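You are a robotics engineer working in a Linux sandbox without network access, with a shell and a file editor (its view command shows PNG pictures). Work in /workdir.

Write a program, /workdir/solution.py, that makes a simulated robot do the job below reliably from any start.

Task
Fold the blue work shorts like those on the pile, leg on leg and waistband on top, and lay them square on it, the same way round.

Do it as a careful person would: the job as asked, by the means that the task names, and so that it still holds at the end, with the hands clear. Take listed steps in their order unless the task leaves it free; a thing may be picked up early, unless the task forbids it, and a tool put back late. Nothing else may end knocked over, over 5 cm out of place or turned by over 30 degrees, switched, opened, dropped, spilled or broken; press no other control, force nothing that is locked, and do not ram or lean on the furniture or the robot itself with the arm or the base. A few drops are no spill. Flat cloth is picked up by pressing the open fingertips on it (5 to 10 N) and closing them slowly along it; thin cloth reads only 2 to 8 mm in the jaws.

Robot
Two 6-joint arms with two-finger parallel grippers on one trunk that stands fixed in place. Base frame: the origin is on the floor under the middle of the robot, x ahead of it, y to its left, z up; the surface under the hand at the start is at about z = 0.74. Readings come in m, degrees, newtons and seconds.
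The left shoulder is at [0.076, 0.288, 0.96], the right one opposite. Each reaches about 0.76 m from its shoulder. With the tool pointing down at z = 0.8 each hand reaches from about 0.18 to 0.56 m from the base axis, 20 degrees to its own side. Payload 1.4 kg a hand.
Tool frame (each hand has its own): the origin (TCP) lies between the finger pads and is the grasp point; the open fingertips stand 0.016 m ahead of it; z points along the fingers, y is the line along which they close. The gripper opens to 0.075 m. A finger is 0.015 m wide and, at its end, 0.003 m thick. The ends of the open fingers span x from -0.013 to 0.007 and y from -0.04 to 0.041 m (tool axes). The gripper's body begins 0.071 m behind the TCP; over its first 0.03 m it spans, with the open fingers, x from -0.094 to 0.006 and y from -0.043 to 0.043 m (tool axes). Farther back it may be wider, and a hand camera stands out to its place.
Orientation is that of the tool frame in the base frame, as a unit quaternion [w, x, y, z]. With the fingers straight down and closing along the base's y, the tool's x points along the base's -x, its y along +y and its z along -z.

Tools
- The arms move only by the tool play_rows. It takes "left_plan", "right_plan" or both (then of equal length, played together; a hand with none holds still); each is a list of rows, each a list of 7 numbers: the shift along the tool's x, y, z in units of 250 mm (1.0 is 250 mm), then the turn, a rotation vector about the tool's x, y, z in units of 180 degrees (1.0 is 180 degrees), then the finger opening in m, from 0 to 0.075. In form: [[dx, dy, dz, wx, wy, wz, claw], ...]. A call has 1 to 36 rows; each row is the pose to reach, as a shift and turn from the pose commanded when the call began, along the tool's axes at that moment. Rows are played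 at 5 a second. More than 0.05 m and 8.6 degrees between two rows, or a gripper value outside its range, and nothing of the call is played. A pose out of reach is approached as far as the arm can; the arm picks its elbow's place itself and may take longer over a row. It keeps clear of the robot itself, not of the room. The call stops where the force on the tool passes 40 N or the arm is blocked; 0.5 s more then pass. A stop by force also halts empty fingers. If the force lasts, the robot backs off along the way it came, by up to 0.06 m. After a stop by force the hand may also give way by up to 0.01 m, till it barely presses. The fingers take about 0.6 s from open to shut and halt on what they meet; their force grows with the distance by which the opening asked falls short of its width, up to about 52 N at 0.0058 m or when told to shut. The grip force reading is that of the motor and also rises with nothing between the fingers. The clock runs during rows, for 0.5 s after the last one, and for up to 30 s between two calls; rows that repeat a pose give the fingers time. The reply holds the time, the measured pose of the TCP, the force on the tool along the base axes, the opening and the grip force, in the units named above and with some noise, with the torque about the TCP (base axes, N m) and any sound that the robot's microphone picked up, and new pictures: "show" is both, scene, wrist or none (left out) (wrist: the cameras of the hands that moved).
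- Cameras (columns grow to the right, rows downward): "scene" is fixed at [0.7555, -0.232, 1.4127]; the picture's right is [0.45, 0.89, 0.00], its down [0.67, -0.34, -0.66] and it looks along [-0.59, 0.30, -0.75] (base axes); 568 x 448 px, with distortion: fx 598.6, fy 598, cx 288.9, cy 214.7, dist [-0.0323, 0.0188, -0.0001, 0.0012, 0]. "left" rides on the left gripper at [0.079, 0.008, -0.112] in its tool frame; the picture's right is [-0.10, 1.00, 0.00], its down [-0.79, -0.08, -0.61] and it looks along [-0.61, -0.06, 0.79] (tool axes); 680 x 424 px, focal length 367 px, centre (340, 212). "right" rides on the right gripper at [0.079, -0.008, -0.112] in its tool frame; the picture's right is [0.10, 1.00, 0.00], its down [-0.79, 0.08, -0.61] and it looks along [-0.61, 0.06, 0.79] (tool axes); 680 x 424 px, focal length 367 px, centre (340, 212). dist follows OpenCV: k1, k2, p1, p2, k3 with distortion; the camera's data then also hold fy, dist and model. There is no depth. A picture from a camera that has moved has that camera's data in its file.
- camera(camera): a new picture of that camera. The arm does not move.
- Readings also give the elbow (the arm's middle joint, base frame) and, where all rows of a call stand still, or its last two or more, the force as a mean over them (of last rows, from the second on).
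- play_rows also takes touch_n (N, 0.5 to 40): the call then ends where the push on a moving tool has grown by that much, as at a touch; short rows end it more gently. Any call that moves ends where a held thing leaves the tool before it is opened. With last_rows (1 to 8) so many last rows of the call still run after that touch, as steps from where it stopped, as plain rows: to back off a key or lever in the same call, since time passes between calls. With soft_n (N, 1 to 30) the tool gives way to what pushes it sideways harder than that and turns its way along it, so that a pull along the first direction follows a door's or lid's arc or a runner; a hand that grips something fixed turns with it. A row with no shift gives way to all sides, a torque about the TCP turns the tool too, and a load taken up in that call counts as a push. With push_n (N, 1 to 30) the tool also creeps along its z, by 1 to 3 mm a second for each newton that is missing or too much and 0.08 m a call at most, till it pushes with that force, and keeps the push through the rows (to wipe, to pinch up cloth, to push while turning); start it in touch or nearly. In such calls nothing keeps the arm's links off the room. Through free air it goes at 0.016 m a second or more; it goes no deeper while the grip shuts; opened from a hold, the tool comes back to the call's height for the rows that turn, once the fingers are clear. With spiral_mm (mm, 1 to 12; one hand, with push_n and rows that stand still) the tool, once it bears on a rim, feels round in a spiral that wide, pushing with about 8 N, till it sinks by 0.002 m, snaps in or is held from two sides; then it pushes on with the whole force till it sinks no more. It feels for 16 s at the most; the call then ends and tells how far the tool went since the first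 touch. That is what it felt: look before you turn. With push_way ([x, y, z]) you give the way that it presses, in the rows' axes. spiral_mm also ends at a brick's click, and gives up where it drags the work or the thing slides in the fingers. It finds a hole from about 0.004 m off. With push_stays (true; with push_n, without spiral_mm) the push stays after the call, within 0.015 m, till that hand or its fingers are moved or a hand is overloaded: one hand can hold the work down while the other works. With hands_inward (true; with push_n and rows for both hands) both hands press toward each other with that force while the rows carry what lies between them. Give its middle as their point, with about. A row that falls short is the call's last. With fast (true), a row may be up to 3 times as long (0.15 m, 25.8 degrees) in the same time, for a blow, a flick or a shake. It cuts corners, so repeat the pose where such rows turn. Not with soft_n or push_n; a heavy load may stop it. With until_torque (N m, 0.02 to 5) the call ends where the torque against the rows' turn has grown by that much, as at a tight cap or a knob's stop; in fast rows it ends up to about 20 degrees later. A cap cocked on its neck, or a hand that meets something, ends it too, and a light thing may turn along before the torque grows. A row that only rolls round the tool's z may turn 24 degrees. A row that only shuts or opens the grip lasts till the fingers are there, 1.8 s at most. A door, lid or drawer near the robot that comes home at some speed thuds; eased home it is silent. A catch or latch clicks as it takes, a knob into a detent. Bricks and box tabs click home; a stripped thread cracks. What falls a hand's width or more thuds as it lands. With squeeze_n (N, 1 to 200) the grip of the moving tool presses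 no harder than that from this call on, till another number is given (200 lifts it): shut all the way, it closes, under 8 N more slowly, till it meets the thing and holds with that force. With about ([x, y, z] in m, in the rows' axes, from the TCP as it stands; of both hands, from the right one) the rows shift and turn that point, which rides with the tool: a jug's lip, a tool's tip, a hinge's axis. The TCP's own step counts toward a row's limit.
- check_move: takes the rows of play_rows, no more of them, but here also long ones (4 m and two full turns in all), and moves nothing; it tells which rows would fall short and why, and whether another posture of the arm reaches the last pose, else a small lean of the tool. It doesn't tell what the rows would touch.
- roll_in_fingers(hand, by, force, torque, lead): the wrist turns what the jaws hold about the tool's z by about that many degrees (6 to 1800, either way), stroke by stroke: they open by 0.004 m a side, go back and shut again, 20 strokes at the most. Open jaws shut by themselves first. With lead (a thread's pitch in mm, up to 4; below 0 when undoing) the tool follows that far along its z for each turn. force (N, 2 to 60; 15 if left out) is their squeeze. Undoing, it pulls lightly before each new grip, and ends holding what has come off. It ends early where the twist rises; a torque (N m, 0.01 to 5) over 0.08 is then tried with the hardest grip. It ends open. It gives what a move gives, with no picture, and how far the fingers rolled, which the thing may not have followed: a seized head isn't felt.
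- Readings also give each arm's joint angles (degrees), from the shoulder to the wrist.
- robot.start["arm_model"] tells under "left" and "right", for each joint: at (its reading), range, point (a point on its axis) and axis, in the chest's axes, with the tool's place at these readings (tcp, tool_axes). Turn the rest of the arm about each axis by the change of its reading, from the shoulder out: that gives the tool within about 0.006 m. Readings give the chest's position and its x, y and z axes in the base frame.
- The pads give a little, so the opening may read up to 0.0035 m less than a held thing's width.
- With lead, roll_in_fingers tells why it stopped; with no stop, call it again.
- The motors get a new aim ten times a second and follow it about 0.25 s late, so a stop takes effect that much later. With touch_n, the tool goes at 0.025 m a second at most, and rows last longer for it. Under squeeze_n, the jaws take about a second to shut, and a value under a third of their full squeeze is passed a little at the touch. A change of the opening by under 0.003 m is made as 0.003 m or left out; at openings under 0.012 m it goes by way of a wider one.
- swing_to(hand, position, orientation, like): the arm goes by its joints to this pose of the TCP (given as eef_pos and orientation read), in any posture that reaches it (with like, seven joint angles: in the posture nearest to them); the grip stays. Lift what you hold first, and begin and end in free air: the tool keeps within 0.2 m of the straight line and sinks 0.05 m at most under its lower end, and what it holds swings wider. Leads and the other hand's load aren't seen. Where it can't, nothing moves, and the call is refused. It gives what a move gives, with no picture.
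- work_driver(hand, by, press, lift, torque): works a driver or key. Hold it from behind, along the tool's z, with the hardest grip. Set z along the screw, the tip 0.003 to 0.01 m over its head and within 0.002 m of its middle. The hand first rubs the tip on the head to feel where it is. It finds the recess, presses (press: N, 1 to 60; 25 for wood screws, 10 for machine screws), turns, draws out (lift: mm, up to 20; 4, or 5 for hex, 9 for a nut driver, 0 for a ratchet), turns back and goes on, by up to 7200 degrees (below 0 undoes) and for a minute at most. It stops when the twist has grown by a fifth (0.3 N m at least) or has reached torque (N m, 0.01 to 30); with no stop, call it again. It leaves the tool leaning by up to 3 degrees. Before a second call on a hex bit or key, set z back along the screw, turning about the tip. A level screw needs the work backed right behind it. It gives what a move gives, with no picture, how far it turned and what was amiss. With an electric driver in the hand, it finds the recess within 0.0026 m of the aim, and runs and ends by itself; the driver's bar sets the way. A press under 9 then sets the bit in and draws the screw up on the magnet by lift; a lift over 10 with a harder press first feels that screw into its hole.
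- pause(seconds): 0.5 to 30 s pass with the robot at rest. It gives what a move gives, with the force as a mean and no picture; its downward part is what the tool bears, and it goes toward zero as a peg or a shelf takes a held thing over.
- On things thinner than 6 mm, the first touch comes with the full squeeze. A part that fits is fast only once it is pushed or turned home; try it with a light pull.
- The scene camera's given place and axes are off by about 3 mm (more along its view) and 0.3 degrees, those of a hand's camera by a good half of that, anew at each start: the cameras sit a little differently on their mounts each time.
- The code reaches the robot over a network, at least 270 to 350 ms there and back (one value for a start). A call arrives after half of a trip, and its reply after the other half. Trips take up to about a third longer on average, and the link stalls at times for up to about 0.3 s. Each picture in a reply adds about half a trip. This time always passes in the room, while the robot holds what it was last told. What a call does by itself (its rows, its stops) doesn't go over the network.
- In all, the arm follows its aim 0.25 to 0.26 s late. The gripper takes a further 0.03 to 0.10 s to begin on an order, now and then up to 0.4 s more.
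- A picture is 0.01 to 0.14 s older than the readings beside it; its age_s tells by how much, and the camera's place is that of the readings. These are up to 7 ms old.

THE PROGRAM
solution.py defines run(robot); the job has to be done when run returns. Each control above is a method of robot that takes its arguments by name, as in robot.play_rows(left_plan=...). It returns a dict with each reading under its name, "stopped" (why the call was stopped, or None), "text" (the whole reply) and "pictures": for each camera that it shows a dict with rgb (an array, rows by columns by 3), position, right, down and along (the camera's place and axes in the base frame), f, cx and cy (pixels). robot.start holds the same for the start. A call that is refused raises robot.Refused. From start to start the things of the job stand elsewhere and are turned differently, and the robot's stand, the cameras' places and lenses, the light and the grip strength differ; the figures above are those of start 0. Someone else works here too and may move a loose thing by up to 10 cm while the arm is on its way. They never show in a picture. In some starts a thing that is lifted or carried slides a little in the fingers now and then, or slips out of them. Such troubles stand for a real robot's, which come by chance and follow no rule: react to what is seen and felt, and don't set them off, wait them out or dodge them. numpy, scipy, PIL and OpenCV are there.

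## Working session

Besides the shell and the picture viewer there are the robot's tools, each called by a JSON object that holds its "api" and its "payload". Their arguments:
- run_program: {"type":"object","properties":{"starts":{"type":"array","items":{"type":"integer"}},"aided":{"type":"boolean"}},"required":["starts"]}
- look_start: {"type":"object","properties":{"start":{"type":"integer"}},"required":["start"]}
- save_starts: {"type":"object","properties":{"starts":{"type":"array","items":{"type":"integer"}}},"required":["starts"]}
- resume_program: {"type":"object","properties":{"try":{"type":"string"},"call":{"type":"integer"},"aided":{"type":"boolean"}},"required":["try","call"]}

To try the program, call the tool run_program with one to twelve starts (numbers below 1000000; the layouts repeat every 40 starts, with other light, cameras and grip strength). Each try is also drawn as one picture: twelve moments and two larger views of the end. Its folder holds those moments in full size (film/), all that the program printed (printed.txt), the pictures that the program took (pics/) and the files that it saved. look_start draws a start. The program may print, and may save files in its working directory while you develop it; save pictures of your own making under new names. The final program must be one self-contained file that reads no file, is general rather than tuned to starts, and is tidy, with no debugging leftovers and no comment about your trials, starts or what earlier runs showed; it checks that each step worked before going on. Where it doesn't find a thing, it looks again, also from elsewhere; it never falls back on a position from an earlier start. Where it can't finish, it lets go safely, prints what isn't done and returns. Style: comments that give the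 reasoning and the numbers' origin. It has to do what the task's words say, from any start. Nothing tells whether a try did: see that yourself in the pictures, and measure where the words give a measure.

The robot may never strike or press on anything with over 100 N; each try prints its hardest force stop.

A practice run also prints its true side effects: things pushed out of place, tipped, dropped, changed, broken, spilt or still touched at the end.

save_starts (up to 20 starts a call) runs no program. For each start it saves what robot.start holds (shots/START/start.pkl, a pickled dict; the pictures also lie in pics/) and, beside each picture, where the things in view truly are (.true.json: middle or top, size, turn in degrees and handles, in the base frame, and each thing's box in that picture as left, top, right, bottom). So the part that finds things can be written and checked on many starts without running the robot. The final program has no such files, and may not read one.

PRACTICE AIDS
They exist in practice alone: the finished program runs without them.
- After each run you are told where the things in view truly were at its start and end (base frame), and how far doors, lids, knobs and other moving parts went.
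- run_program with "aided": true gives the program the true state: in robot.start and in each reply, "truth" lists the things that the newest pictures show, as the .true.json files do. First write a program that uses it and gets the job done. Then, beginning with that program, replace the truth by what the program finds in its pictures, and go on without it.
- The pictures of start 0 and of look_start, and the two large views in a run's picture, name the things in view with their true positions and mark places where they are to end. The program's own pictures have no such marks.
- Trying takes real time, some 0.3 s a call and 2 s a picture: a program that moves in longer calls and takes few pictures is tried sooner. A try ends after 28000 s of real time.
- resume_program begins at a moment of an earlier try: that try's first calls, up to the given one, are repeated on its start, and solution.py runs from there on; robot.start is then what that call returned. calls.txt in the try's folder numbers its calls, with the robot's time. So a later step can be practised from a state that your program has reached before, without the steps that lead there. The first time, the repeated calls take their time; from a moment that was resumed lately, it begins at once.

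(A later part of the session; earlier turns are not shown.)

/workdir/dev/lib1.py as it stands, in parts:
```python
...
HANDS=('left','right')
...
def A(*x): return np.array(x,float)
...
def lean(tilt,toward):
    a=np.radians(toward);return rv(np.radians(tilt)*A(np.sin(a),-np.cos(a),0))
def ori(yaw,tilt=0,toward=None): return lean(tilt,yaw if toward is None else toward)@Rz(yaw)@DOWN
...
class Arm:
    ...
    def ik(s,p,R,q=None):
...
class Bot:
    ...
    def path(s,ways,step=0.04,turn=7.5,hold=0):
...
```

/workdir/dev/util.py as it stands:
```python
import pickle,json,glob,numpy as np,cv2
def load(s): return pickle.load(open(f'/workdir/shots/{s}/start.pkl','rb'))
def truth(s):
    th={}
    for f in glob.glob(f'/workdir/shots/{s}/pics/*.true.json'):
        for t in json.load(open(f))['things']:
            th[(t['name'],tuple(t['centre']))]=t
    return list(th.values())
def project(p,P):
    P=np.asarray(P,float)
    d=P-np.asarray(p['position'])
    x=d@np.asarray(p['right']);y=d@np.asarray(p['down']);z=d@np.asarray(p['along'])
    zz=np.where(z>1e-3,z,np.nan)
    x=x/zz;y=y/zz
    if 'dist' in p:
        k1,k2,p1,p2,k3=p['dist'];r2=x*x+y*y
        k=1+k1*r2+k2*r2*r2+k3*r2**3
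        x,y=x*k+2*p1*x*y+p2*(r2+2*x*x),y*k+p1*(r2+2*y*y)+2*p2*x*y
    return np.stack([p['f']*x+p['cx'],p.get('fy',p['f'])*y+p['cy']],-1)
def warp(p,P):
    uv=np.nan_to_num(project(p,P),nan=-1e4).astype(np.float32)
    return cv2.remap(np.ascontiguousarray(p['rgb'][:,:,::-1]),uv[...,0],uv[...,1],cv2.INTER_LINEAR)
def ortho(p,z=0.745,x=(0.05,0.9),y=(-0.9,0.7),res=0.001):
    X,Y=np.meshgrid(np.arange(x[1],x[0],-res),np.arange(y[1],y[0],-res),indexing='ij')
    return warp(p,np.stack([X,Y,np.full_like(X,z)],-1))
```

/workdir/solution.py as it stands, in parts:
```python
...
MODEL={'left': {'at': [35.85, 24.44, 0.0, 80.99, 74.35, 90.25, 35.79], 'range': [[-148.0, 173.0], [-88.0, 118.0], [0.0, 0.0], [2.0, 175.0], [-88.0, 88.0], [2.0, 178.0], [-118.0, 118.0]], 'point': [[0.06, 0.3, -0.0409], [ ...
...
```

View /workdir/start0/pics/000_scene.png

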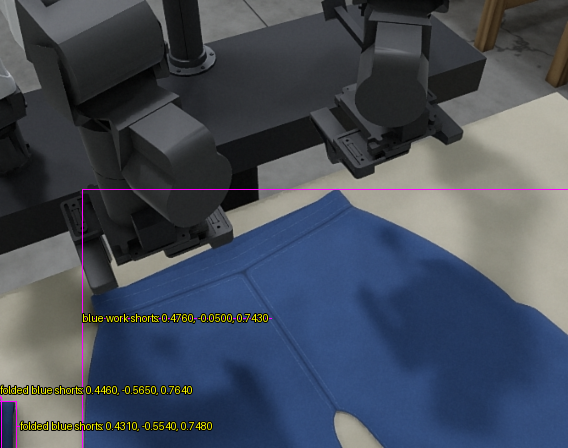

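View /workdir/pics/m2.jpg

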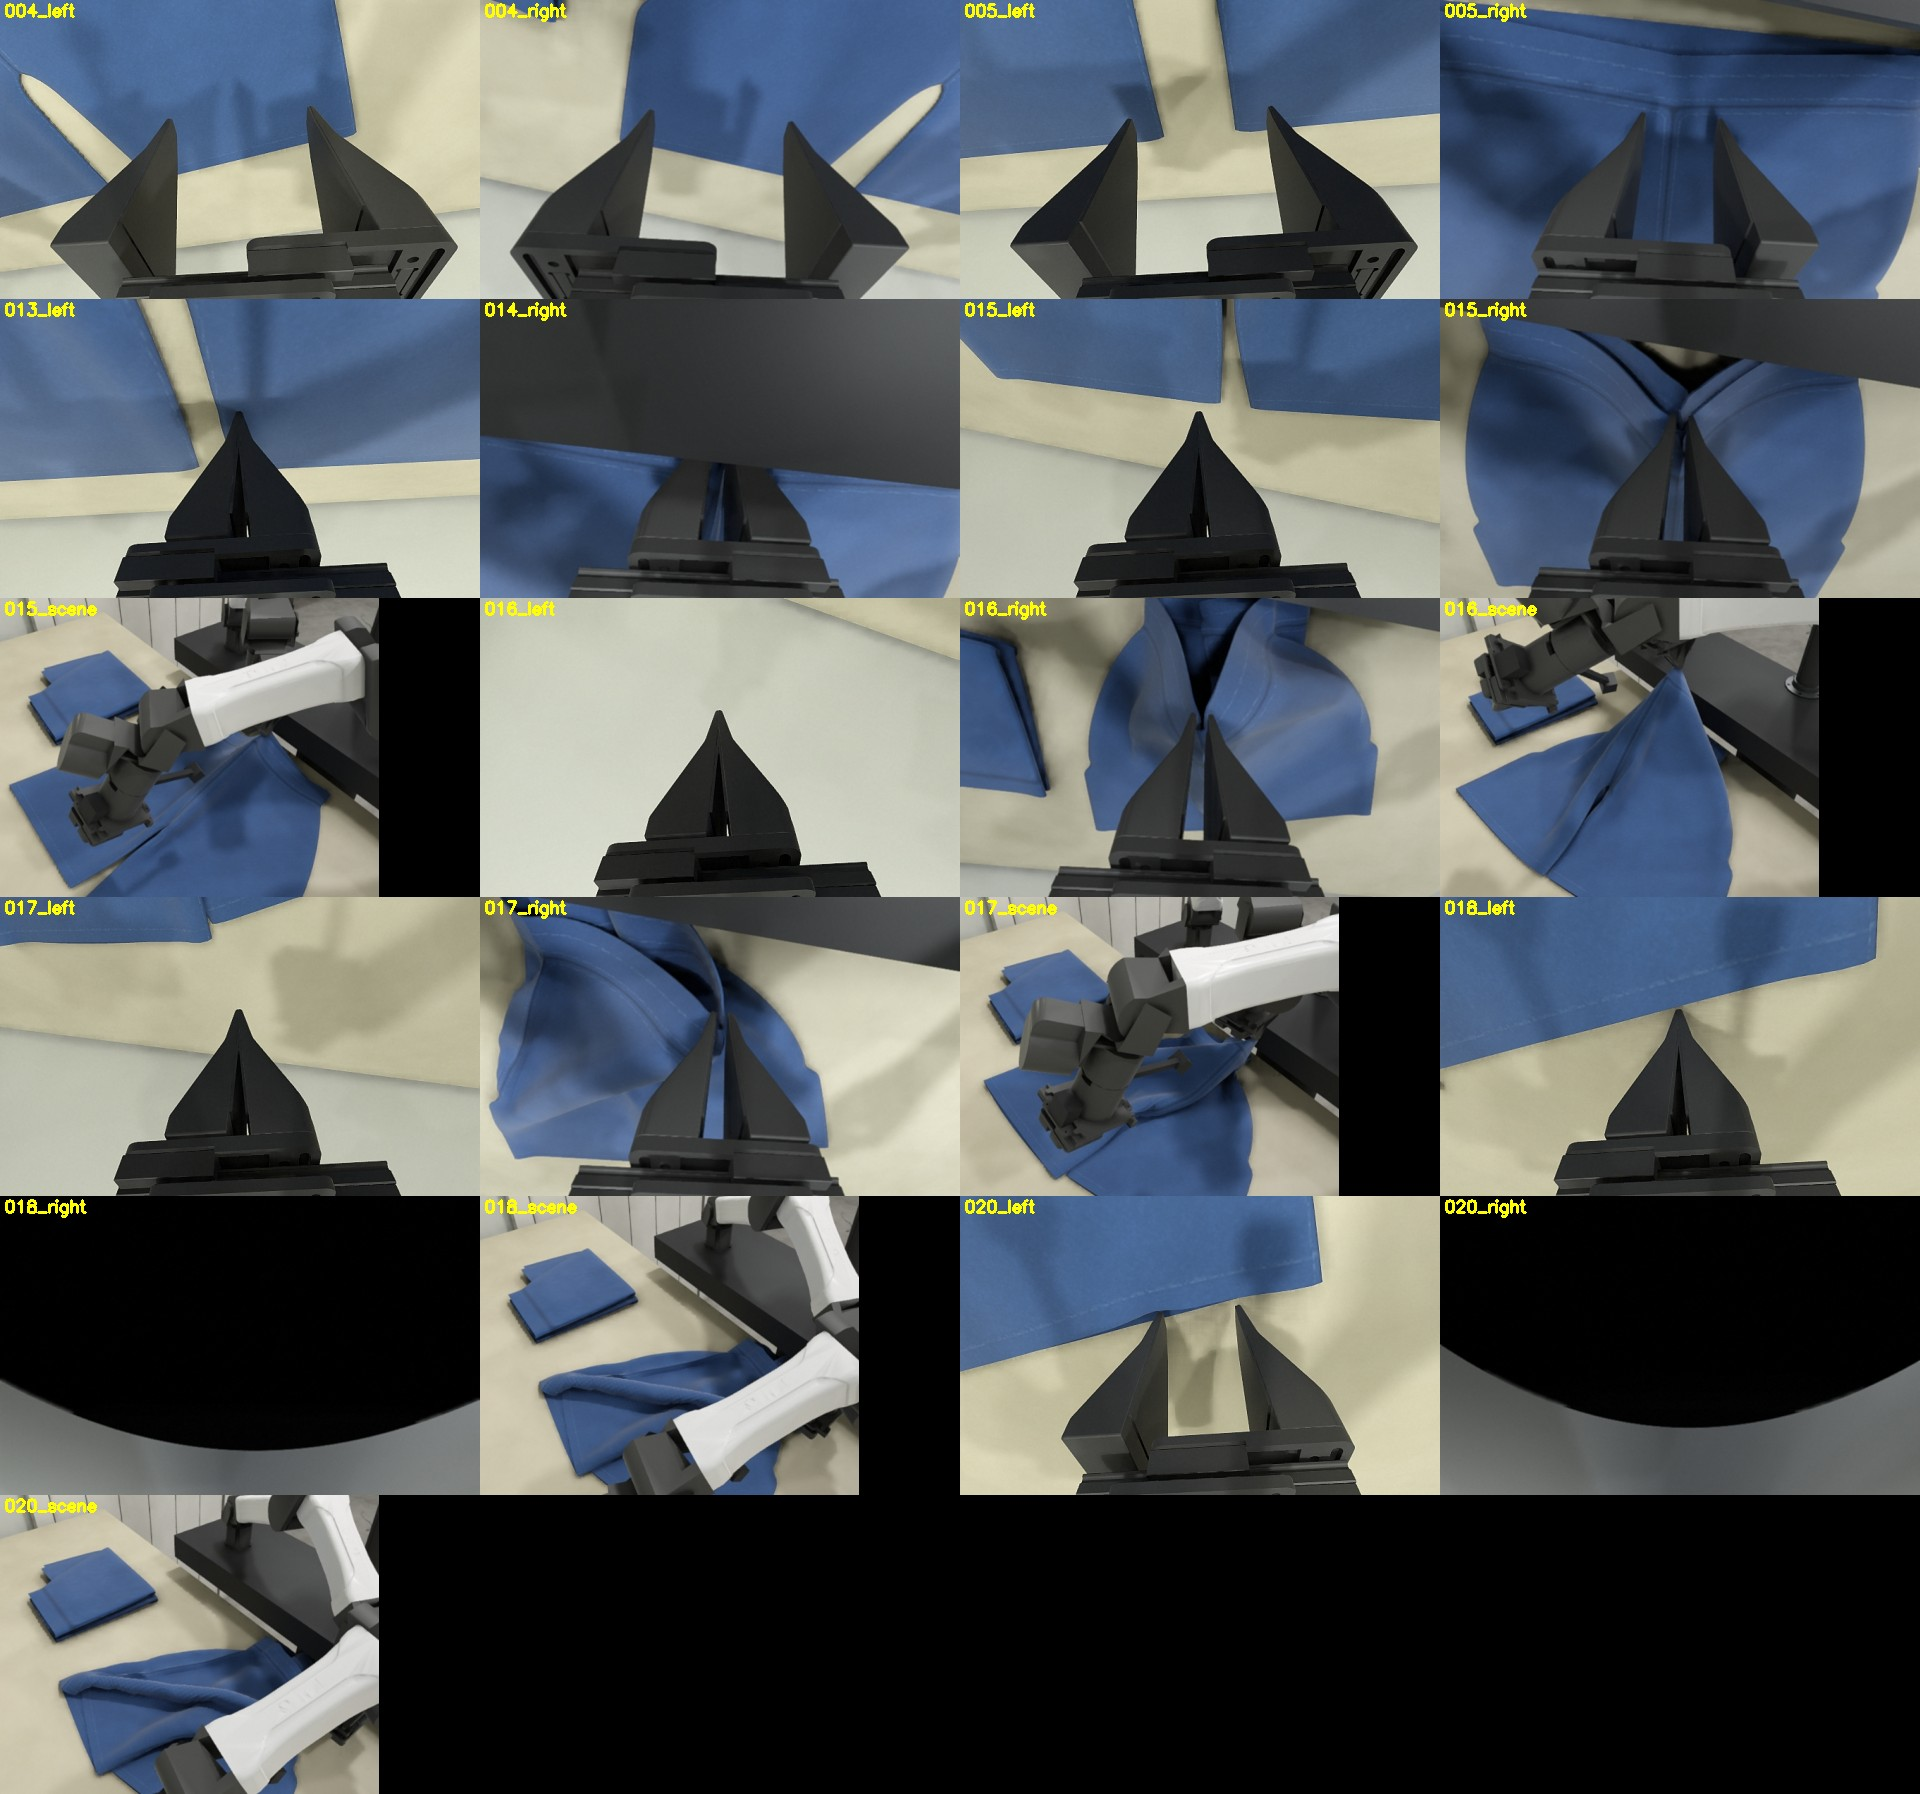

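```bash
cd /workdir; ls -la pics runs/006_start20 runs/006_start20/pics runs/006_start6; cat runs/006_start20/log.txt | cut -c1-220; echo; cat runs/006_start6/log.txt | cut -c1-260; python3 - <<'E'
import sys; sys.path.insert(0,'dev')
from util import *
for s in (0,1,5): 
    for t in truth(s): print(t)
E
```

```text
pics:
total 11148
drwxr-xr-x 2 agent agent    4096 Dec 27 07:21 .
drwxr-xr-x 8 agent agent    4096 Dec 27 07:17 ..
-rw-r--r-- 1 agent agent  398305 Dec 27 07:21 m.jpg
-rw-r--r-- 1 agent agent  404806 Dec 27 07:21 m2.jpg
-rw-r--r-- 1 agent agent 1244636 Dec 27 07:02 pileo.png
-rw-r--r-- 1 agent agent 2106695 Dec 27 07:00 piles.png
-rw-r--r-- 1 agent agent 3252888 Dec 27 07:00 scenes0.png
-rw-r--r-- 1 agent agent 3219934 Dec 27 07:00 scenes1.png
-rw-r--r-- 1 agent agent  764171 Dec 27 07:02 shape.png

runs/006_start20:
total 7676
drwxr-xr-x  4 agent agent   4096 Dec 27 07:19 .
drwxr-xr-x 13 agent agent   4096 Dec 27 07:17 ..
-rw-r--r--  1 agent agent    130 Jan  1  1970 calls.txt
drwxr-xr-x  2 agent agent   4096 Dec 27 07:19 film
-rw-r--r--  1 agent agent 863309 Jan  1  1970 film.png
-rw-r--r--  1 agent agent   1828 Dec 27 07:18 log.txt
drwxr-xr-x  2 agent agent   4096 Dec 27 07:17 pics
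-rw-r--r--  1 agent agent   1870 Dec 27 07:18 printed.txt
-rw-r--r--  1 agent agent 867616 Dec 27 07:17 snap000_right.pkl
-rw-r--r--  1 agent agent 867615 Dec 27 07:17 snap001_left.pkl
-rw-r--r--  1 agent agent 867616 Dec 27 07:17 snap002_right.pkl
-rw-r--r--  1 agent agent 867615 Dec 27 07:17 snap003_left.pkl
-rw-r--r--  1 agent agent 867616 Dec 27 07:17 snap004_right.pkl
-rw-r--r--  1 agent agent 867615 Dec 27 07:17 snap005_left.pkl
-rw-r--r--  1 agent agent 867472 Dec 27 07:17 snap006_right.pkl
-rw-r--r--  1 agent agent 867471 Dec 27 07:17 snap007_left.pkl
-rw-r--r--  1 agent agent  18630 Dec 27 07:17 solution.py

runs/006_start20/pics:
total 4404
drwxr-xr-x 2 agent agent   4096 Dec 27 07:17 .
drwxr-xr-x 4 agent agent   4096 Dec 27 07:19 ..
-rw-r--r-- 1 agent agent    198 Jan  1  1970 000_left.json
-rw-r--r-- 1 agent agent 433420 Jan  1  1970 000_left.png
-rw-r--r-- 1 agent agent    199 Jan  1  1970 000_right.json
-rw-r--r-- 1 agent agent 393288 Jan  1  1970 000_right.png
-rw-r--r-- 1 agent agent    274 Jan  1  1970 000_scene.json
-rw-r--r-- 1 agent agent 315233 Jan  1  1970 000_scene.png
-rw-r--r-- 1 agent agent    198 Jan  1  1970 001_left.json
-rw-r--r-- 1 agent agent 436839 Jan  1  1970 001_left.png
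-rw-r--r-- 1 agent agent    194 Jan  1  1970 001_right.json
-rw-r--r-- 1 agent agent 394994 Jan  1  1970 001_right.png
-rw-r--r-- 1 agent agent    199 Jan  1  1970 002_left.json
-rw-r--r-- 1 agent agent 440019 Jan  1  1970 002_left.png
-rw-r--r-- 1 agent agent    195 Jan  1  1970 002_right.json
-rw-r--r-- 1 agent agent 394025 Jan  1  1970 002_right.png
-rw-r--r-- 1 agent agent    199 Jan  1  1970 004_left.json
-rw-r--r-- 1 agent agent 432182 Jan  1  1970 004_left.png
-rw-r--r-- 1 agent agent    199 Jan  1  1970 004_right.json
-rw-r--r-- 1 agent agent 391421 Jan  1  1970 004_right.png
-rw-r--r-- 1 agent agent    195 Jan  1  1970 005_left.json
-rw-r--r-- 1 agent agent 420037 Jan  1  1970 005_left.png
-rw-r--r-- 1 agent agent    200 Jan  1  1970 005_right.json
-rw-r--r-- 1 agent agent 381728 Jan  1  1970 005_right.png

runs/006_start6:
total 7728
drwxr-xr-x  4 agent agent   4096 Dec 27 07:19 .
drwxr-xr-x 13 agent agent   4096 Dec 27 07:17 ..
-rw-r--r--  1 agent agent    130 Jan  1  1970 calls.txt
drwxr-xr-x  2 agent agent   4096 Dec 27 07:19 film
-rw-r--r--  1 agent agent 914114 Jan  1  1970 film.png
-rw-r--r--  1 agent agent   1850 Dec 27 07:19 log.txt
drwxr-xr-x  2 agent agent   4096 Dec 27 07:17 pics
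-rw-r--r--  1 agent agent   1764 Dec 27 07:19 printed.txt
-rw-r--r--  1 agent agent 867616 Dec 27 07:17 snap000_right.pkl
-rw-r--r--  1 agent agent 867615 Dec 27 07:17 snap001_left.pkl
-rw-r--r--  1 agent agent 867616 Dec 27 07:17 snap002_right.pkl
-rw-r--r--  1 agent agent 867615 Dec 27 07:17 snap003_left.pkl
-rw-r--r--  1 agent agent 867616 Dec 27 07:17 snap004_right.pkl
-rw-r--r--  1 agent agent 867615 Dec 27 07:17 snap005_left.pkl
-rw-r--r--  1 agent agent 867326 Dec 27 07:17 snap006_right.pkl
-rw-r--r--  1 agent agent 867325 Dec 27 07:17 snap007_left.pkl
-rw-r--r--  1 agent agent  18630 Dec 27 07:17 solution.py
[1.6|3] survey l p=[0.223 0.219 0.998] e=[ 3. -2. -2.] r=0.5 F=[0.7, -0.3, 0.5] gap=0.075 q=[ 20  -4 106  85  88  19]
[1.6|3] survey r p=[ 0.223 -0.218  1.001] e=[3. 1. 1.] r=0.5 F=[2.1, 1.5, 1.1] gap=0.075 q=[ 20  -4 106  86  88  20]
[5.1|7] survey l p=[0.418 0.282 0.971] e=[-2.  0.  1.] r=0.2 F=[-2.7, 0.9, -1.2] gap=0.075 q=[  9  23  79  78  90 -66]
[5.1|7] survey r p=[ 0.418 -0.279  0.97 ] e=[-2. -0.  0.] r=0.4 F=[1.8, 1.3, -0.1] gap=0.075 q=[ 10  23  79  78  90 -65]
[8.2|11] survey l p=[0.499 0.223 0.882] e=[-1.  1.  2.] r=0.2 F=[-1.5, -0.1, -0.7] gap=0.075 q=[10 44 65 63 90  0]
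[8.2|11] survey r p=[ 0.498 -0.219  0.881] e=[-2. -0.  1.] r=0.5 F=[-1.4, 0.2, 0.0] gap=0.075 q=[10 44 65 63 90  0]
cal left [-0.556  1.281 -0.693  1.945 -0.481  0.565 -0.061 -0.103  0.012] [-4.344 -1.23  -2.568] [0.99  0.983 0.924 1.   ]
cal right [ 0.77   0.054 -0.275 -1.393  2.005  1.478 -0.163 -0.282  0.01 ] [-0.34  -0.078 -1.413] [0.656 0.552 0.973 0.963]
STOP  ['right hand out of reach, approached as far as the arm can: row 12 (row 12: the arm would meet the other arm; short by 0.019 m and 3.0 degrees)']
[12.3|16] go l p=[0.617 0.321 0.8  ] e=[0. 0. 0.] r=0.0 F=[-8.3, -0.9, -0.5] gap=0.0405 q=[-2 72 30 57 91  1]
[12.3|16] go r p=[0.22  0.134 0.822] e=[0. 0. 0.] r=0.0 F=[-0.9, -4.1, -1.0] gap=0.0405 q=[ 71  60  50  71  88 -20]
[14.2|19] down l p=[0.607 0.323 0.753] e=[-3.  2. -7.] r=0.9 F=[0.4, -0.8, -0.4] gap=0.0405 q=[-2 71 43 47 91  1]
[18.9|75] pinch l p=[0.614 0.317 0.752] e=[ 5. -4. -6.] r=1.8 F=[-2.2, 0.4, 6.0] gap=0.0032 q=[-2 70 45 43 90  2]
STOP  ['right hand out of reach, approached as far as the arm can: row 1 (row 1: the arm would meet the other arm; short by 0.013 m and 1.0 degrees)']
[20.0|84] down r p=[0.219 0.135 0.822] e=[0. 0. 0.] r=0.0 F=[-2.2, -4.7, 0.5] gap=0.0405 q=[ 71  61  49  71  88 -20]

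[1.6|3] survey l p=[0.22  0.221 1.   ] e=[ 0. -0. -0.] r=0.3 F=[1.1, -1.0, 0.8] gap=0.075 q=[ 19  -5 107  86  88  19]
[1.6|3] survey r p=[ 0.222 -0.217  1.001] e=[2. 1. 1.] r=0.4 F=[1.0, 0.8, -0.6] gap=0.075 q=[ 20  -4 106  86  88  20]
[5.2|8] survey l p=[0.418 0.281 0.97 ] e=[-2. -1. -0.] r=0.4 F=[-1.6, -0.2, -0.9] gap=0.075 q=[ 10  23  80  77  90 -65]
[5.2|8] survey r p=[ 0.417 -0.278  0.97 ] e=[-3.  0.  0.] r=0.1 F=[-1.0, -0.4, -1.6] gap=0.075 q=[ 10  23  80  78  90 -65]
[8.3|12] survey l p=[0.5   0.221 0.881] e=[-0. -1.  1.] r=0.3 F=[-0.1, 0.7, 0.6] gap=0.075 q=[10 45 64 63 90  0]
[8.3|12] survey r p=[ 0.5   -0.221  0.881] e=[-0. -2.  1.] r=0.3 F=[-6.8, -1.3, -1.2] gap=0.075 q=[10 45 64 63 90  0]
cal left [ 0.179  1.222 -0.653  2.616  0.611 -2.27  -0.148 -0.031 -0.003] [-5.088  0.703 -2.949] [0.981 0.958 0.885 1.   ]
cal right [ 0.291 -0.028 -0.061 -1.245 -0.155 -1.327 -0.06  -0.228 -0.021] [-0.021  0.837 -1.454] [0.733 0.63  0.984 0.879]
[12.2|18] go l p=[0.571 0.01  0.804] e=[2. 1. 5.] r=1.0 F=[-5.8, 4.4, -0.3] gap=0.075 q=[ 31  73  28  52 104  35]
[12.2|18] go r p=[ 0.217 -0.016  0.82 ] e=[ 0. -2.  0.] r=0.4 F=[-1.2, -1.6, 0.2] gap=0.05 q=[ 64  29 106  46  90 -28]
[14.0|26] down l p=[0.551 0.016 0.747] e=[ -8.   8. -13.] r=2.6 F=[6.9, -4.0, -1.5] gap=0.075 q=[ 32  72  43  42 104  35]
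STOP  ["left hand out of reach, approached as far as the arm can: row 11 (row 11: the arm would meet the robot's body; short by 0.0 m and 0.0 degrees)"]
[22.5|95] pinch l p=[0.566 0.011 0.755] e=[0. 0. 0.] r=0.0 F=[-2.7, 1.6, 4.3] gap=0.0 q=[ 32  71  43  39 106  35]
STOP  ["right hand out of reach, approached as far as the arm can: row 1 (row 1: the arm would meet the robot's body; short by 0.011 m and 0.0 degrees)"]
[23.6|102] down r p=[ 0.216 -0.014  0.816] e=[0. 0. 0.] r=0.0 F=[1.4, 0.1, 0.9] gap=0.05 q=[ 65  29 107  45  90 -28]
{'name': 'blue work shorts', 'centre': [0.476, -0.05, 0.743], 'corners': [[0.249, -0.261, 0.751], [0.735, -0.35, 0.746], [0.691, 0.283, 0.746], [0.221, 0.131, 0.747]], 'top_z': 0.758, 'own_corners': [[0.735, -0.35, 0.746], [0.691, 0.283, 0.746], [0.221, 0.131, 0.747], [0.249, -0.261, 0.751]], 'lies_open': 1.0, 'neck': [0.235, -0.067, 0.742], 'box': [0, 0, 502, 378]}
{'name': 'folded blue shorts', 'centre': [0.446, -0.565, 0.764], 'size': [0.317, 0.278, 0.016], 'yaw': -101.0, 'tilt': 0, 'foot_top_z': [0.756, 0.772]}
{'name': 'folded blue shorts', 'centre': [0.431, -0.554, 0.748], 'size': [0.317, 0.278, 0.016], 'yaw': -104.0, 'tilt': 0, 'foot_top_z': [0.737, 0.758]}
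{'name': 'blue work shorts', 'centre': [0.426, 0.1, 0.743], 'corners': [[0.199, -0.111, 0.751], [0.685, -0.2, 0.746], [0.641, 0.433, 0.746], [0.171, 0.281, 0.747]], 'top_z': 0.758, 'own_corners': [[0.685, -0.2, 0.746], [0.641, 0.433, 0.746], [0.171, 0.281, 0.747], [0.199, -0.111, 0.751]], 'lies_open': 1.0, 'neck': [0.185, 0.083, 0.742], 'box': [0, 0, 510, 330]}
{'name': 'folded blue shorts', 'centre': [0.381, -0.431, 0.764], 'size': [0.317, 0.278, 0.016], 'yaw': -101.0, 'tilt': 0, 'foot_top_z': [0.756, 0.772]}
{'name': 'folded blue shorts', 'centre': [0.366, -0.42, 0.748], 'size': [0.317, 0.278, 0.016], 'yaw': -104.0, 'tilt': 0, 'foot_top_z': [0.737, 0.758]}
{'name': 'blue work shorts', 'centre': [0.426, -0.05, 0.743], 'corners': [[0.199, -0.261, 0.751], [0.685, -0.35, 0.746], [0.641, 0.283, 0.746], [0.171, 0.131, 0.747]], 'top_z': 0.758, 'own_corners': [[0.685, -0.35, 0.746], [0.641, 0.283, 0.746], [0.171, 0.131, 0.747], [0.199, -0.261, 0.751]], 'lies_open': 1.0, 'neck': [0.185, -0.067, 0.742], 'box': [0, 0, 468, 347]}
{'name': 'folded blue shorts', 'centre': [0.382, -0.572, 0.764], 'size': [0.317, 0.278, 0.016], 'yaw': -75.0, 'tilt': 0, 'foot_top_z': [0.756, 0.772]}
{'name': 'folded blue shorts', 'centre': [0.363, -0.568, 0.748], 'size': [0.317, 0.278, 0.016], 'yaw': -77.0, 'tilt': 0, 'foot_top_z': [0.737, 0.758]}
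```

View /workdir/pics/pileo.png

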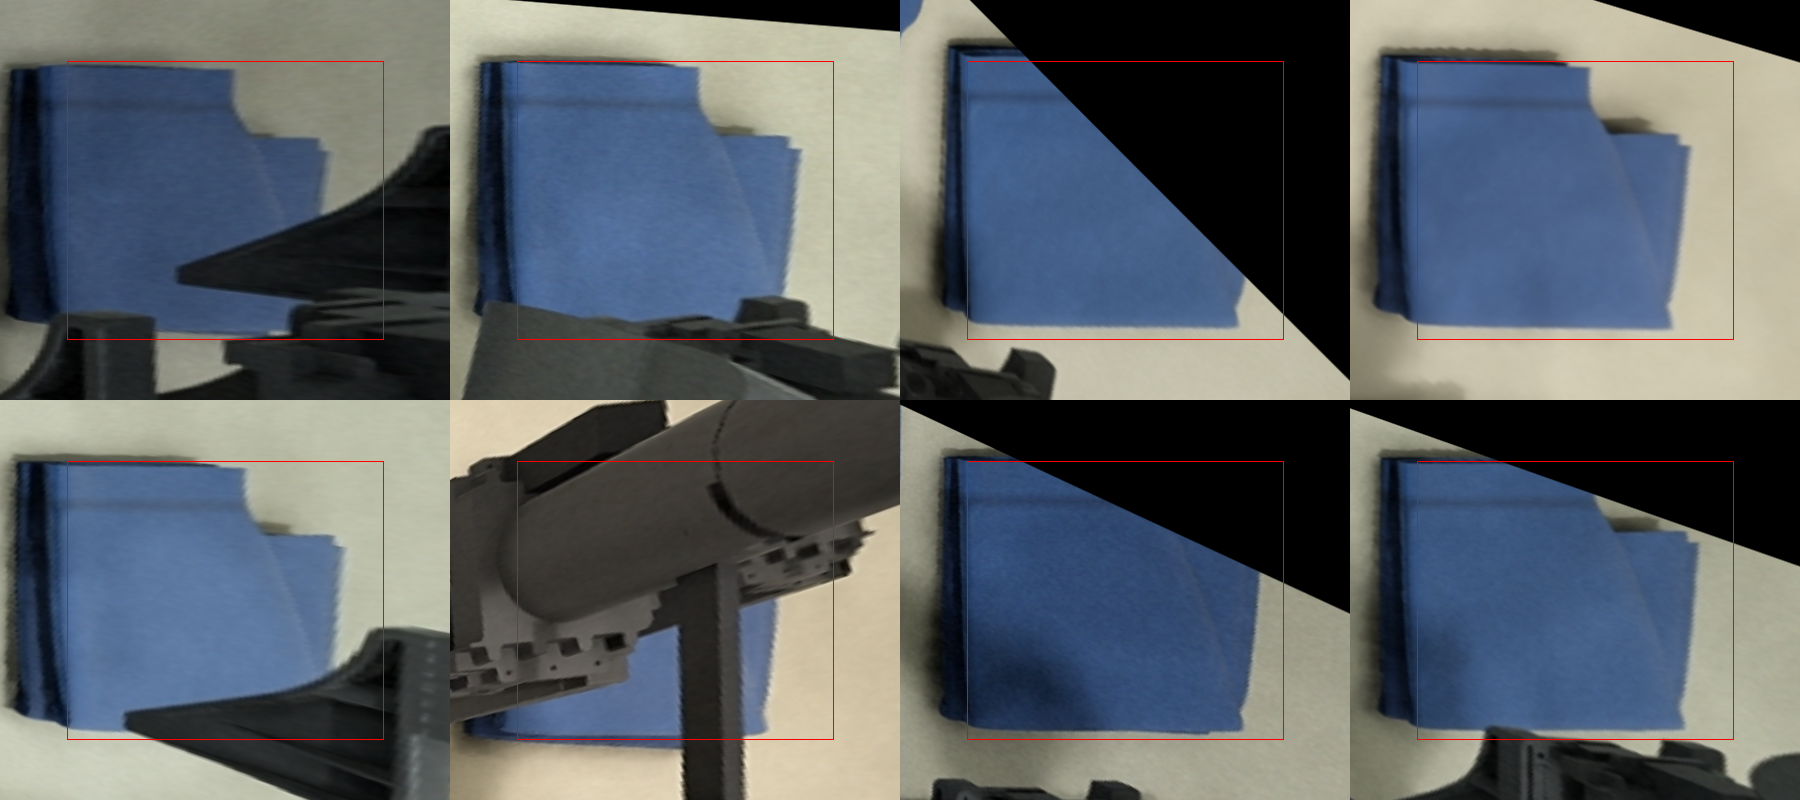

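View /workdir/runs/006_start2/film.png

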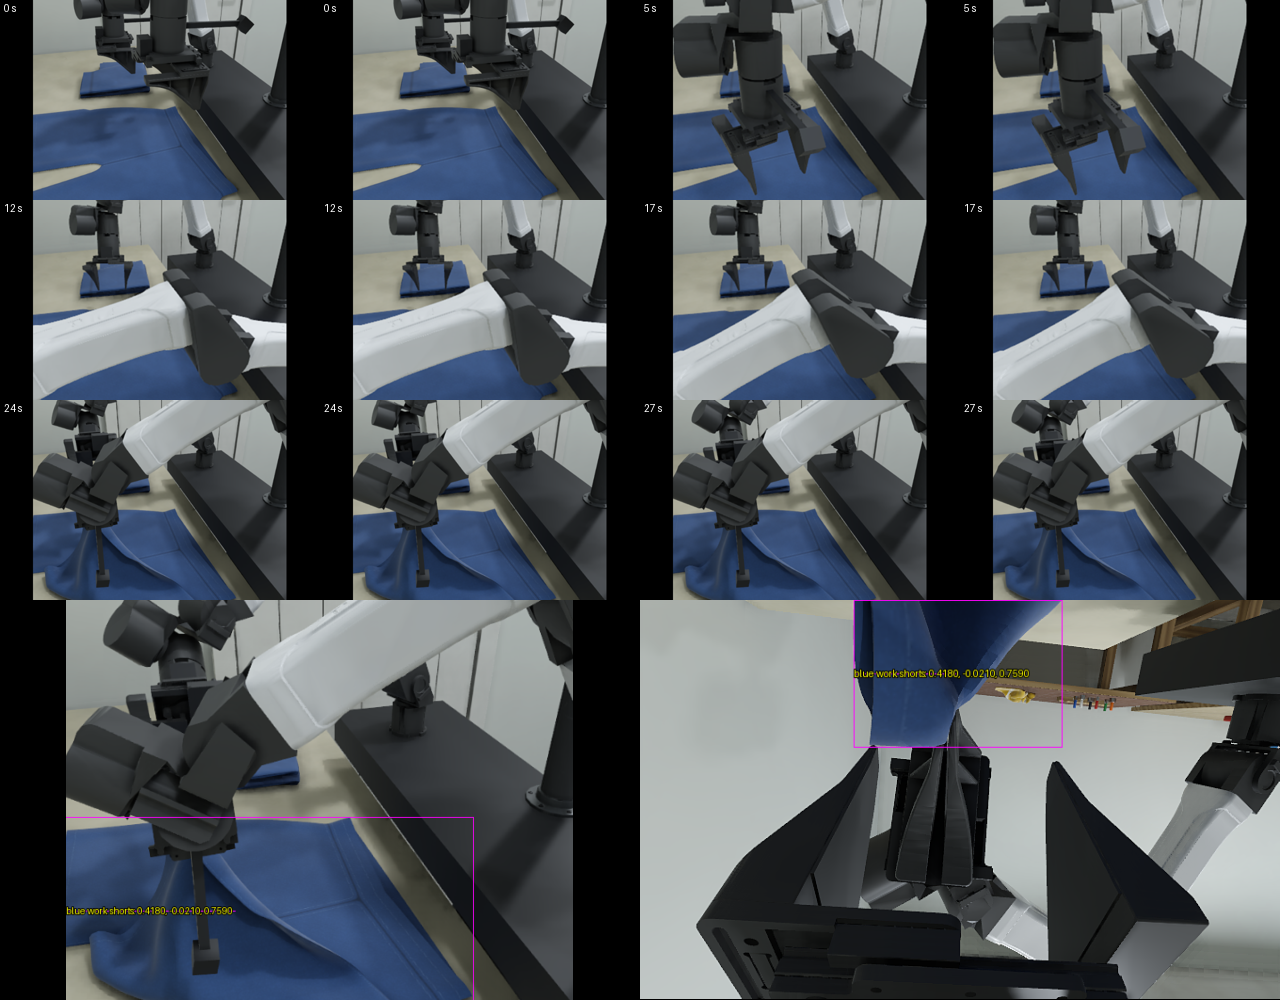

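```bash
cd /workdir/dev; cat lib1.py pattern.txt consts.txt > /tmp/l.py; cd /tmp; cat > t1.py <<'E'
from l import *
import l
l.log=print
arm={h:Arm(MODEL[h],A(0,0,0.96)) for h in HANDS}
for h in HANDS: print(h,np.degrees(arm[h].rng).round(),'\n',np.degrees(arm[h].at),'\n',arm[h].pt,'\n',arm[h].ax,arm[h].tcp)
def t(h,p,R,tag=''):
    q,ok=arm[h].ik(A(*p),R);print(tag,h,p,ok,np.degrees(q).round())
for y in (0.08,0.2,0.28):
    for tl in (-10,-20,-30): t('left',(0.2,y,0.755),ori(4,tl),f'P1 {tl}')
for y in (0.1,0.0,-0.1):
  for yaw,tw in ((-90,-90),(90,-90)):
    t('left',(0.33,y,0.755),ori(yaw,35,tw),f'P2 {yaw}')
for yaw,tw in ((-90,-90),(90,-90)):
  for x in (0.4,0.5,0.6):
    for f in (40,60,80):
        t('left',(x,0.08,1.23),lean(f,0)@ori(yaw,35,tw),f'hang {yaw} {f}')
E
python3 t1.py; grep -n "" /workdir/runs/006_start9/log.txt | cut -c1-250 | sed -n 9,50p
```

```text
left [[-148.  173.]
 [ -88.  118.]
 [   2.  175.]
 [ -88.   88.]
 [   2.  178.]
 [-118.  118.]] 
 [35.85 24.44 80.99 74.35 90.25 35.79] 
 [[0.06  0.3   0.919]
 [0.076 0.288 0.96 ]
 [0.165 0.224 1.2  ]
 [0.369 0.077 1.193]
 [0.401 0.053 1.119]
 [0.369 0.077 1.084]] 
 [[ 0.     0.    -1.   ]
 [ 0.586  0.811  0.   ]
 [ 0.586  0.811  0.   ]
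 [ 0.586  0.811  0.   ]
 [ 0.811 -0.586  0.004]
 [-0.006 -0.001  1.   ]] [0.326 0.077 0.952]
right [[-148.  173.]
 [ -88.  118.]
 [   2.  175.]
 [ -88.   88.]
 [   2.  178.]
 [-118.  118.]] 
 [19.25 18.09 89.79 72.05 89.73 19.28] 
 [[ 0.06  -0.3    0.919]
 [ 0.079 -0.293  0.96 ]
 [ 0.156 -0.266  1.211]
 [ 0.394 -0.183  1.193]
 [ 0.431 -0.17   1.119]
 [ 0.394 -0.183  1.083]] 
 [[ 0.     0.     1.   ]
 [-0.33   0.944  0.   ]
 [-0.33   0.944  0.   ]
 [-0.33   0.944  0.   ]
 [-0.944 -0.33  -0.001]
 [-0.     0.005 -1.   ]] [ 0.35  -0.183  0.953]
P1 -10 left (0.2, 0.08, 0.755) True [ 45.  31. 125.  30.  82.  49.]
P1 -20 left (0.2, 0.08, 0.755) True [ 42.  38. 118.  38.  76.  44.]
P1 -30 left (0.2, 0.08, 0.755) True [ 39.  46. 110.  47.  70.  39.]
P1 -10 left (0.2, 0.2, 0.755) True [ 24.  22. 142.  24.  85.  28.]
P1 -20 left (0.2, 0.2, 0.755) True [ 21.  31. 134.  34.  82.  24.]
P1 -30 left (0.2, 0.2, 0.755) True [ 19.  40. 125.  43.  79.  20.]
P1 -10 left (0.2, 0.28, 0.755) True [  4.  20. 147.  23.  89.   8.]
P1 -20 left (0.2, 0.28, 0.755) True [  3.  29. 138.  33.  88.   7.]
P1 -30 left (0.2, 0.28, 0.755) True [  3.  39. 128.  43.  87.   6.]
P2 -90 left (0.33, 0.1, 0.755) True [ 28.  27. 133.   3.  59. -58.]
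P2 90 left (0.33, 0.1, 0.755) True [ 14.  36. 137.  -2.  56. 107.]
P2 -90 left (0.33, 0.0, 0.755) True [ 42.  34. 120.   1.  65. -43.]
P2 90 left (0.33, 0.0, 0.755) False [ 32.  39. 130.  -9.  61. 115.]
P2 -90 left (0.33, -0.1, 0.755) True [ 52.  45.  99.   7.  69. -33.]
P2 90 left (0.33, -0.1, 0.755) False [ 44.  46. 115.  -7.  66. 115.]
hang -90 40 left (0.4, 0.08, 1.23) True [ 34.   7.  52.  71.  80. -64.]
hang -90 60 left (0.4, 0.08, 1.23) True [ 39. -11.  86.  39.  90. -72.]
hang -90 80 left (0.4, 0.08, 1.23) True [ 42. -21. 111.   9.  96. -83.]
hang -90 40 left (0.5, 0.08, 1.23) False [ 26.  41.  26.  85.  73. -70.]
hang -90 60 left (0.5, 0.08, 1.23) True [ 28.   7.  69.  39.  80. -76.]
hang -90 80 left (0.5, 0.08, 1.23) True [ 30.  -4.  97.   5.  84. -85.]
hang -90 40 left (0.6, 0.08, 1.23) False [ 20.  57.  26.  85.  69. -73.]
hang -90 60 left (0.6, 0.08, 1.23) False [ 22.  37.  26.  54.  74. -79.]
hang -90 80 left (0.6, 0.08, 1.23) True [ 23.  16.  75.   7.  78. -86.]
hang 90 40 left (0.4, 0.08, 1.23) True [ 18.  -0.  70.  63.  68. 105.]
hang 90 60 left (0.4, 0.08, 1.23) True [ 20. -13.  93.  35.  73. 100.]
hang 90 80 left (0.4, 0.08, 1.23) True [ 21. -21. 112.   7.  76.  94.]
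hang 90 40 left (0.5, 0.08, 1.23) True [ 14.  28.  33.  74.  64. 101.]
hang 90 60 left (0.5, 0.08, 1.23) True [14.  8. 73. 35. 68. 98.]
hang 90 80 left (0.5, 0.08, 1.23) True [15. -0. 96.  3. 70. 93.]
hang 90 40 left (0.6, 0.08, 1.23) False [ 11.  60.  26.  85.  62. 100.]
hang 90 60 left (0.6, 0.08, 1.23) True [11. 39. 27. 51. 65. 96.]
hang 90 80 left (0.6, 0.08, 1.23) True [12. 22. 68.  8. 66. 92.]
9:[11.4|18] go l p=[0.571 0.008 0.804] e=[ 1. -1.  4.] r=0.8 F=[-5.4, 4.3, 0.4] gap=0.0749 q=[ 32  75  24  56 104  32]
10:[11.4|18] go r p=[ 0.233 -0.013  0.822] e=[1. 0. 2.] r=0.4 F=[1.6, 1.5, -0.5] gap=0.0403 q=[ 50  33 101  53  83  50]
11:[13.2|22] down l p=[0.559 0.008 0.761] e=[ 0. -0.  2.] r=0.1 F=[3.2, -2.5, -0.3] gap=0.0749 q=[ 32  72  41  44 105  33]
12:[18.7|76] pinch l p=[0.57  0.006 0.754] e=[10. -2. -5.] r=2.8 F=[-3.5, 2.7, 7.4] gap=0.0 q=[ 32  72  42  40 106  32]
13:[20.3|86] down r p=[ 0.214 -0.012  0.763] e=[2. 1. 4.] r=0.4 F=[0.4, 1.0, 0.4] gap=0.0403 q=[ 52  39 108  40  82  53]
14:[29.2|135] pinch r p=[ 0.214 -0.008  0.759] e=[ 2.  6. -0.] r=1.1 F=[1.5, -0.9, 9.5] gap=0.0074 q=[ 52  39 107  39  82  53]
15:     truth [[0.67, -0.307, 0.743], [0.675, 0.29, 0.743], [0.195, 0.175, 0.745], [0.191, -0.185, 0.75]] [0.199, -0.005, 0.742] 0.759 0.98
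16:[32.8|155] go l p=[ 0.56  -0.015  0.838] e=[ -1.   3. -38.] r=0.6 F=[6.9, -3.7, 0.9] gap=0.0 q=[29 61 47 42 88 33]
17:[32.8|155] go r p=[ 0.216 -0.043  0.846] e=[ -0.   0. -20.] r=0.4 F=[0.4, 0.5, -2.1] gap=0.007 q=[ 52  19 114  48  88  53]
18:     truth [[0.667, -0.303, 0.744], [0.618, 0.293, 0.743], [0.16, 0.106, 0.744], [0.186, -0.189, 0.749]] [0.202, -0.04, 0.828] 0.843 0.92
19:[36.4|173] go l p=[ 0.568 -0.106  1.026] e=[  0.   1. -40.] r=0.8 F=[-3.2, 2.7, -1.1] gap=0.0 q=[35 46 50 25 87 40]
20:[36.4|173] go r p=[ 0.223 -0.133  0.956] e=[ -0.   0. -20.] r=0.4 F=[0.1, 0.9, -1.8] gap=0.0067 q=[ 39  -1 111  71  89  40]
21:     truth [[0.659, -0.285, 0.745], [0.501, 0.257, 0.75], [0.166, -0.07, 0.781], [0.181, -0.19, 0.768]] [0.191, -0.129, 0.749] 0.951 0.74
22:[39.6|187] go l p=[0.558 0.051 0.893] e=[  2.  -0. -33.] r=0.7 F=[-1.7, 0.7, -0.4] gap=0.0 q=[24 56 42 57 88 28]
23:[39.6|187] go r p=[0.212 0.025 0.881] e=[ -0.  -1. -15.] r=0.6 F=[-0.6, -3.5, -1.2] gap=0.0067 q=[58 28 93 61 88 59]
24:     truth [[0.641, -0.285, 0.753], [0.501, 0.258, 0.75], [0.158, -0.06, 0.757], [0.197, -0.124, 0.783]] [0.187, -0.127, 0.75] 0.873 0.69
25:[42.7|203] go l p=[0.548 0.177 0.749] e=[  2. -15. -18.] r=2.2 F=[-10.2, 1.5, 0.6] gap=0.0 q=[12 74 36 63 88 15]
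26:[42.7|203] go r p=[0.204 0.16  0.762] e=[ 2. -6. -6.] r=1.0 F=[2.6, 0.8, 5.0] gap=0.007 q=[67 66 54 63 88 68]
27:     truth [[0.59, -0.206, 0.76], [0.515, 0.263, 0.747], [0.138, 0.014, 0.752], [0.17, -0.023, 0.774]] [0.166, -0.069, 0.753] 0.795 0.62
28:[45.1|217] go l p=[0.551 0.178 0.75 ] e=[  5. -13. -17.] r=2.5 F=[-7.9, -0.7, 2.0] gap=0.04 q=[12 75 35 64 88 15]
29:[45.1|217] go r p=[0.201 0.16  0.761] e=[-1. -6. -7.] r=1.6 F=[0.6, -0.8, 6.5] gap=0.0397 q=[67 66 53 64 88 68]
30:     truth [[0.59, -0.206, 0.76], [0.515, 0.263, 0.748], [0.137, 0.011, 0.752], [0.17, -0.032, 0.775]] [0.166, -0.072, 0.75] 0.795 0.62
31:STOP  ['right hand out of reach, approached as far as the arm can: row 1 (row 1: the arm would meet the other arm; short by 0.027 m and 0.0 degrees)']
32:[46.1|226] go l p=[0.534 0.198 0.76 ] e=[0. 0. 0.] r=0.0 F=[7.2, -1.4, 0.3] gap=0.04 q=[10 70 42 64 89 14]
33:[46.1|226] go r p=[0.203 0.163 0.762] e=[0. 0. 0.] r=0.0 F=[0.4, -1.6, 0.7] gap=0.04 q=[67 66 53 64 88 68]
34:     truth [[0.59, -0.206, 0.76], [0.515, 0.261, 0.749], [0.137, 0.011, 0.752], [0.17, -0.032, 0.775]] [0.166, -0.072, 0.75] 0.795 0.62
```

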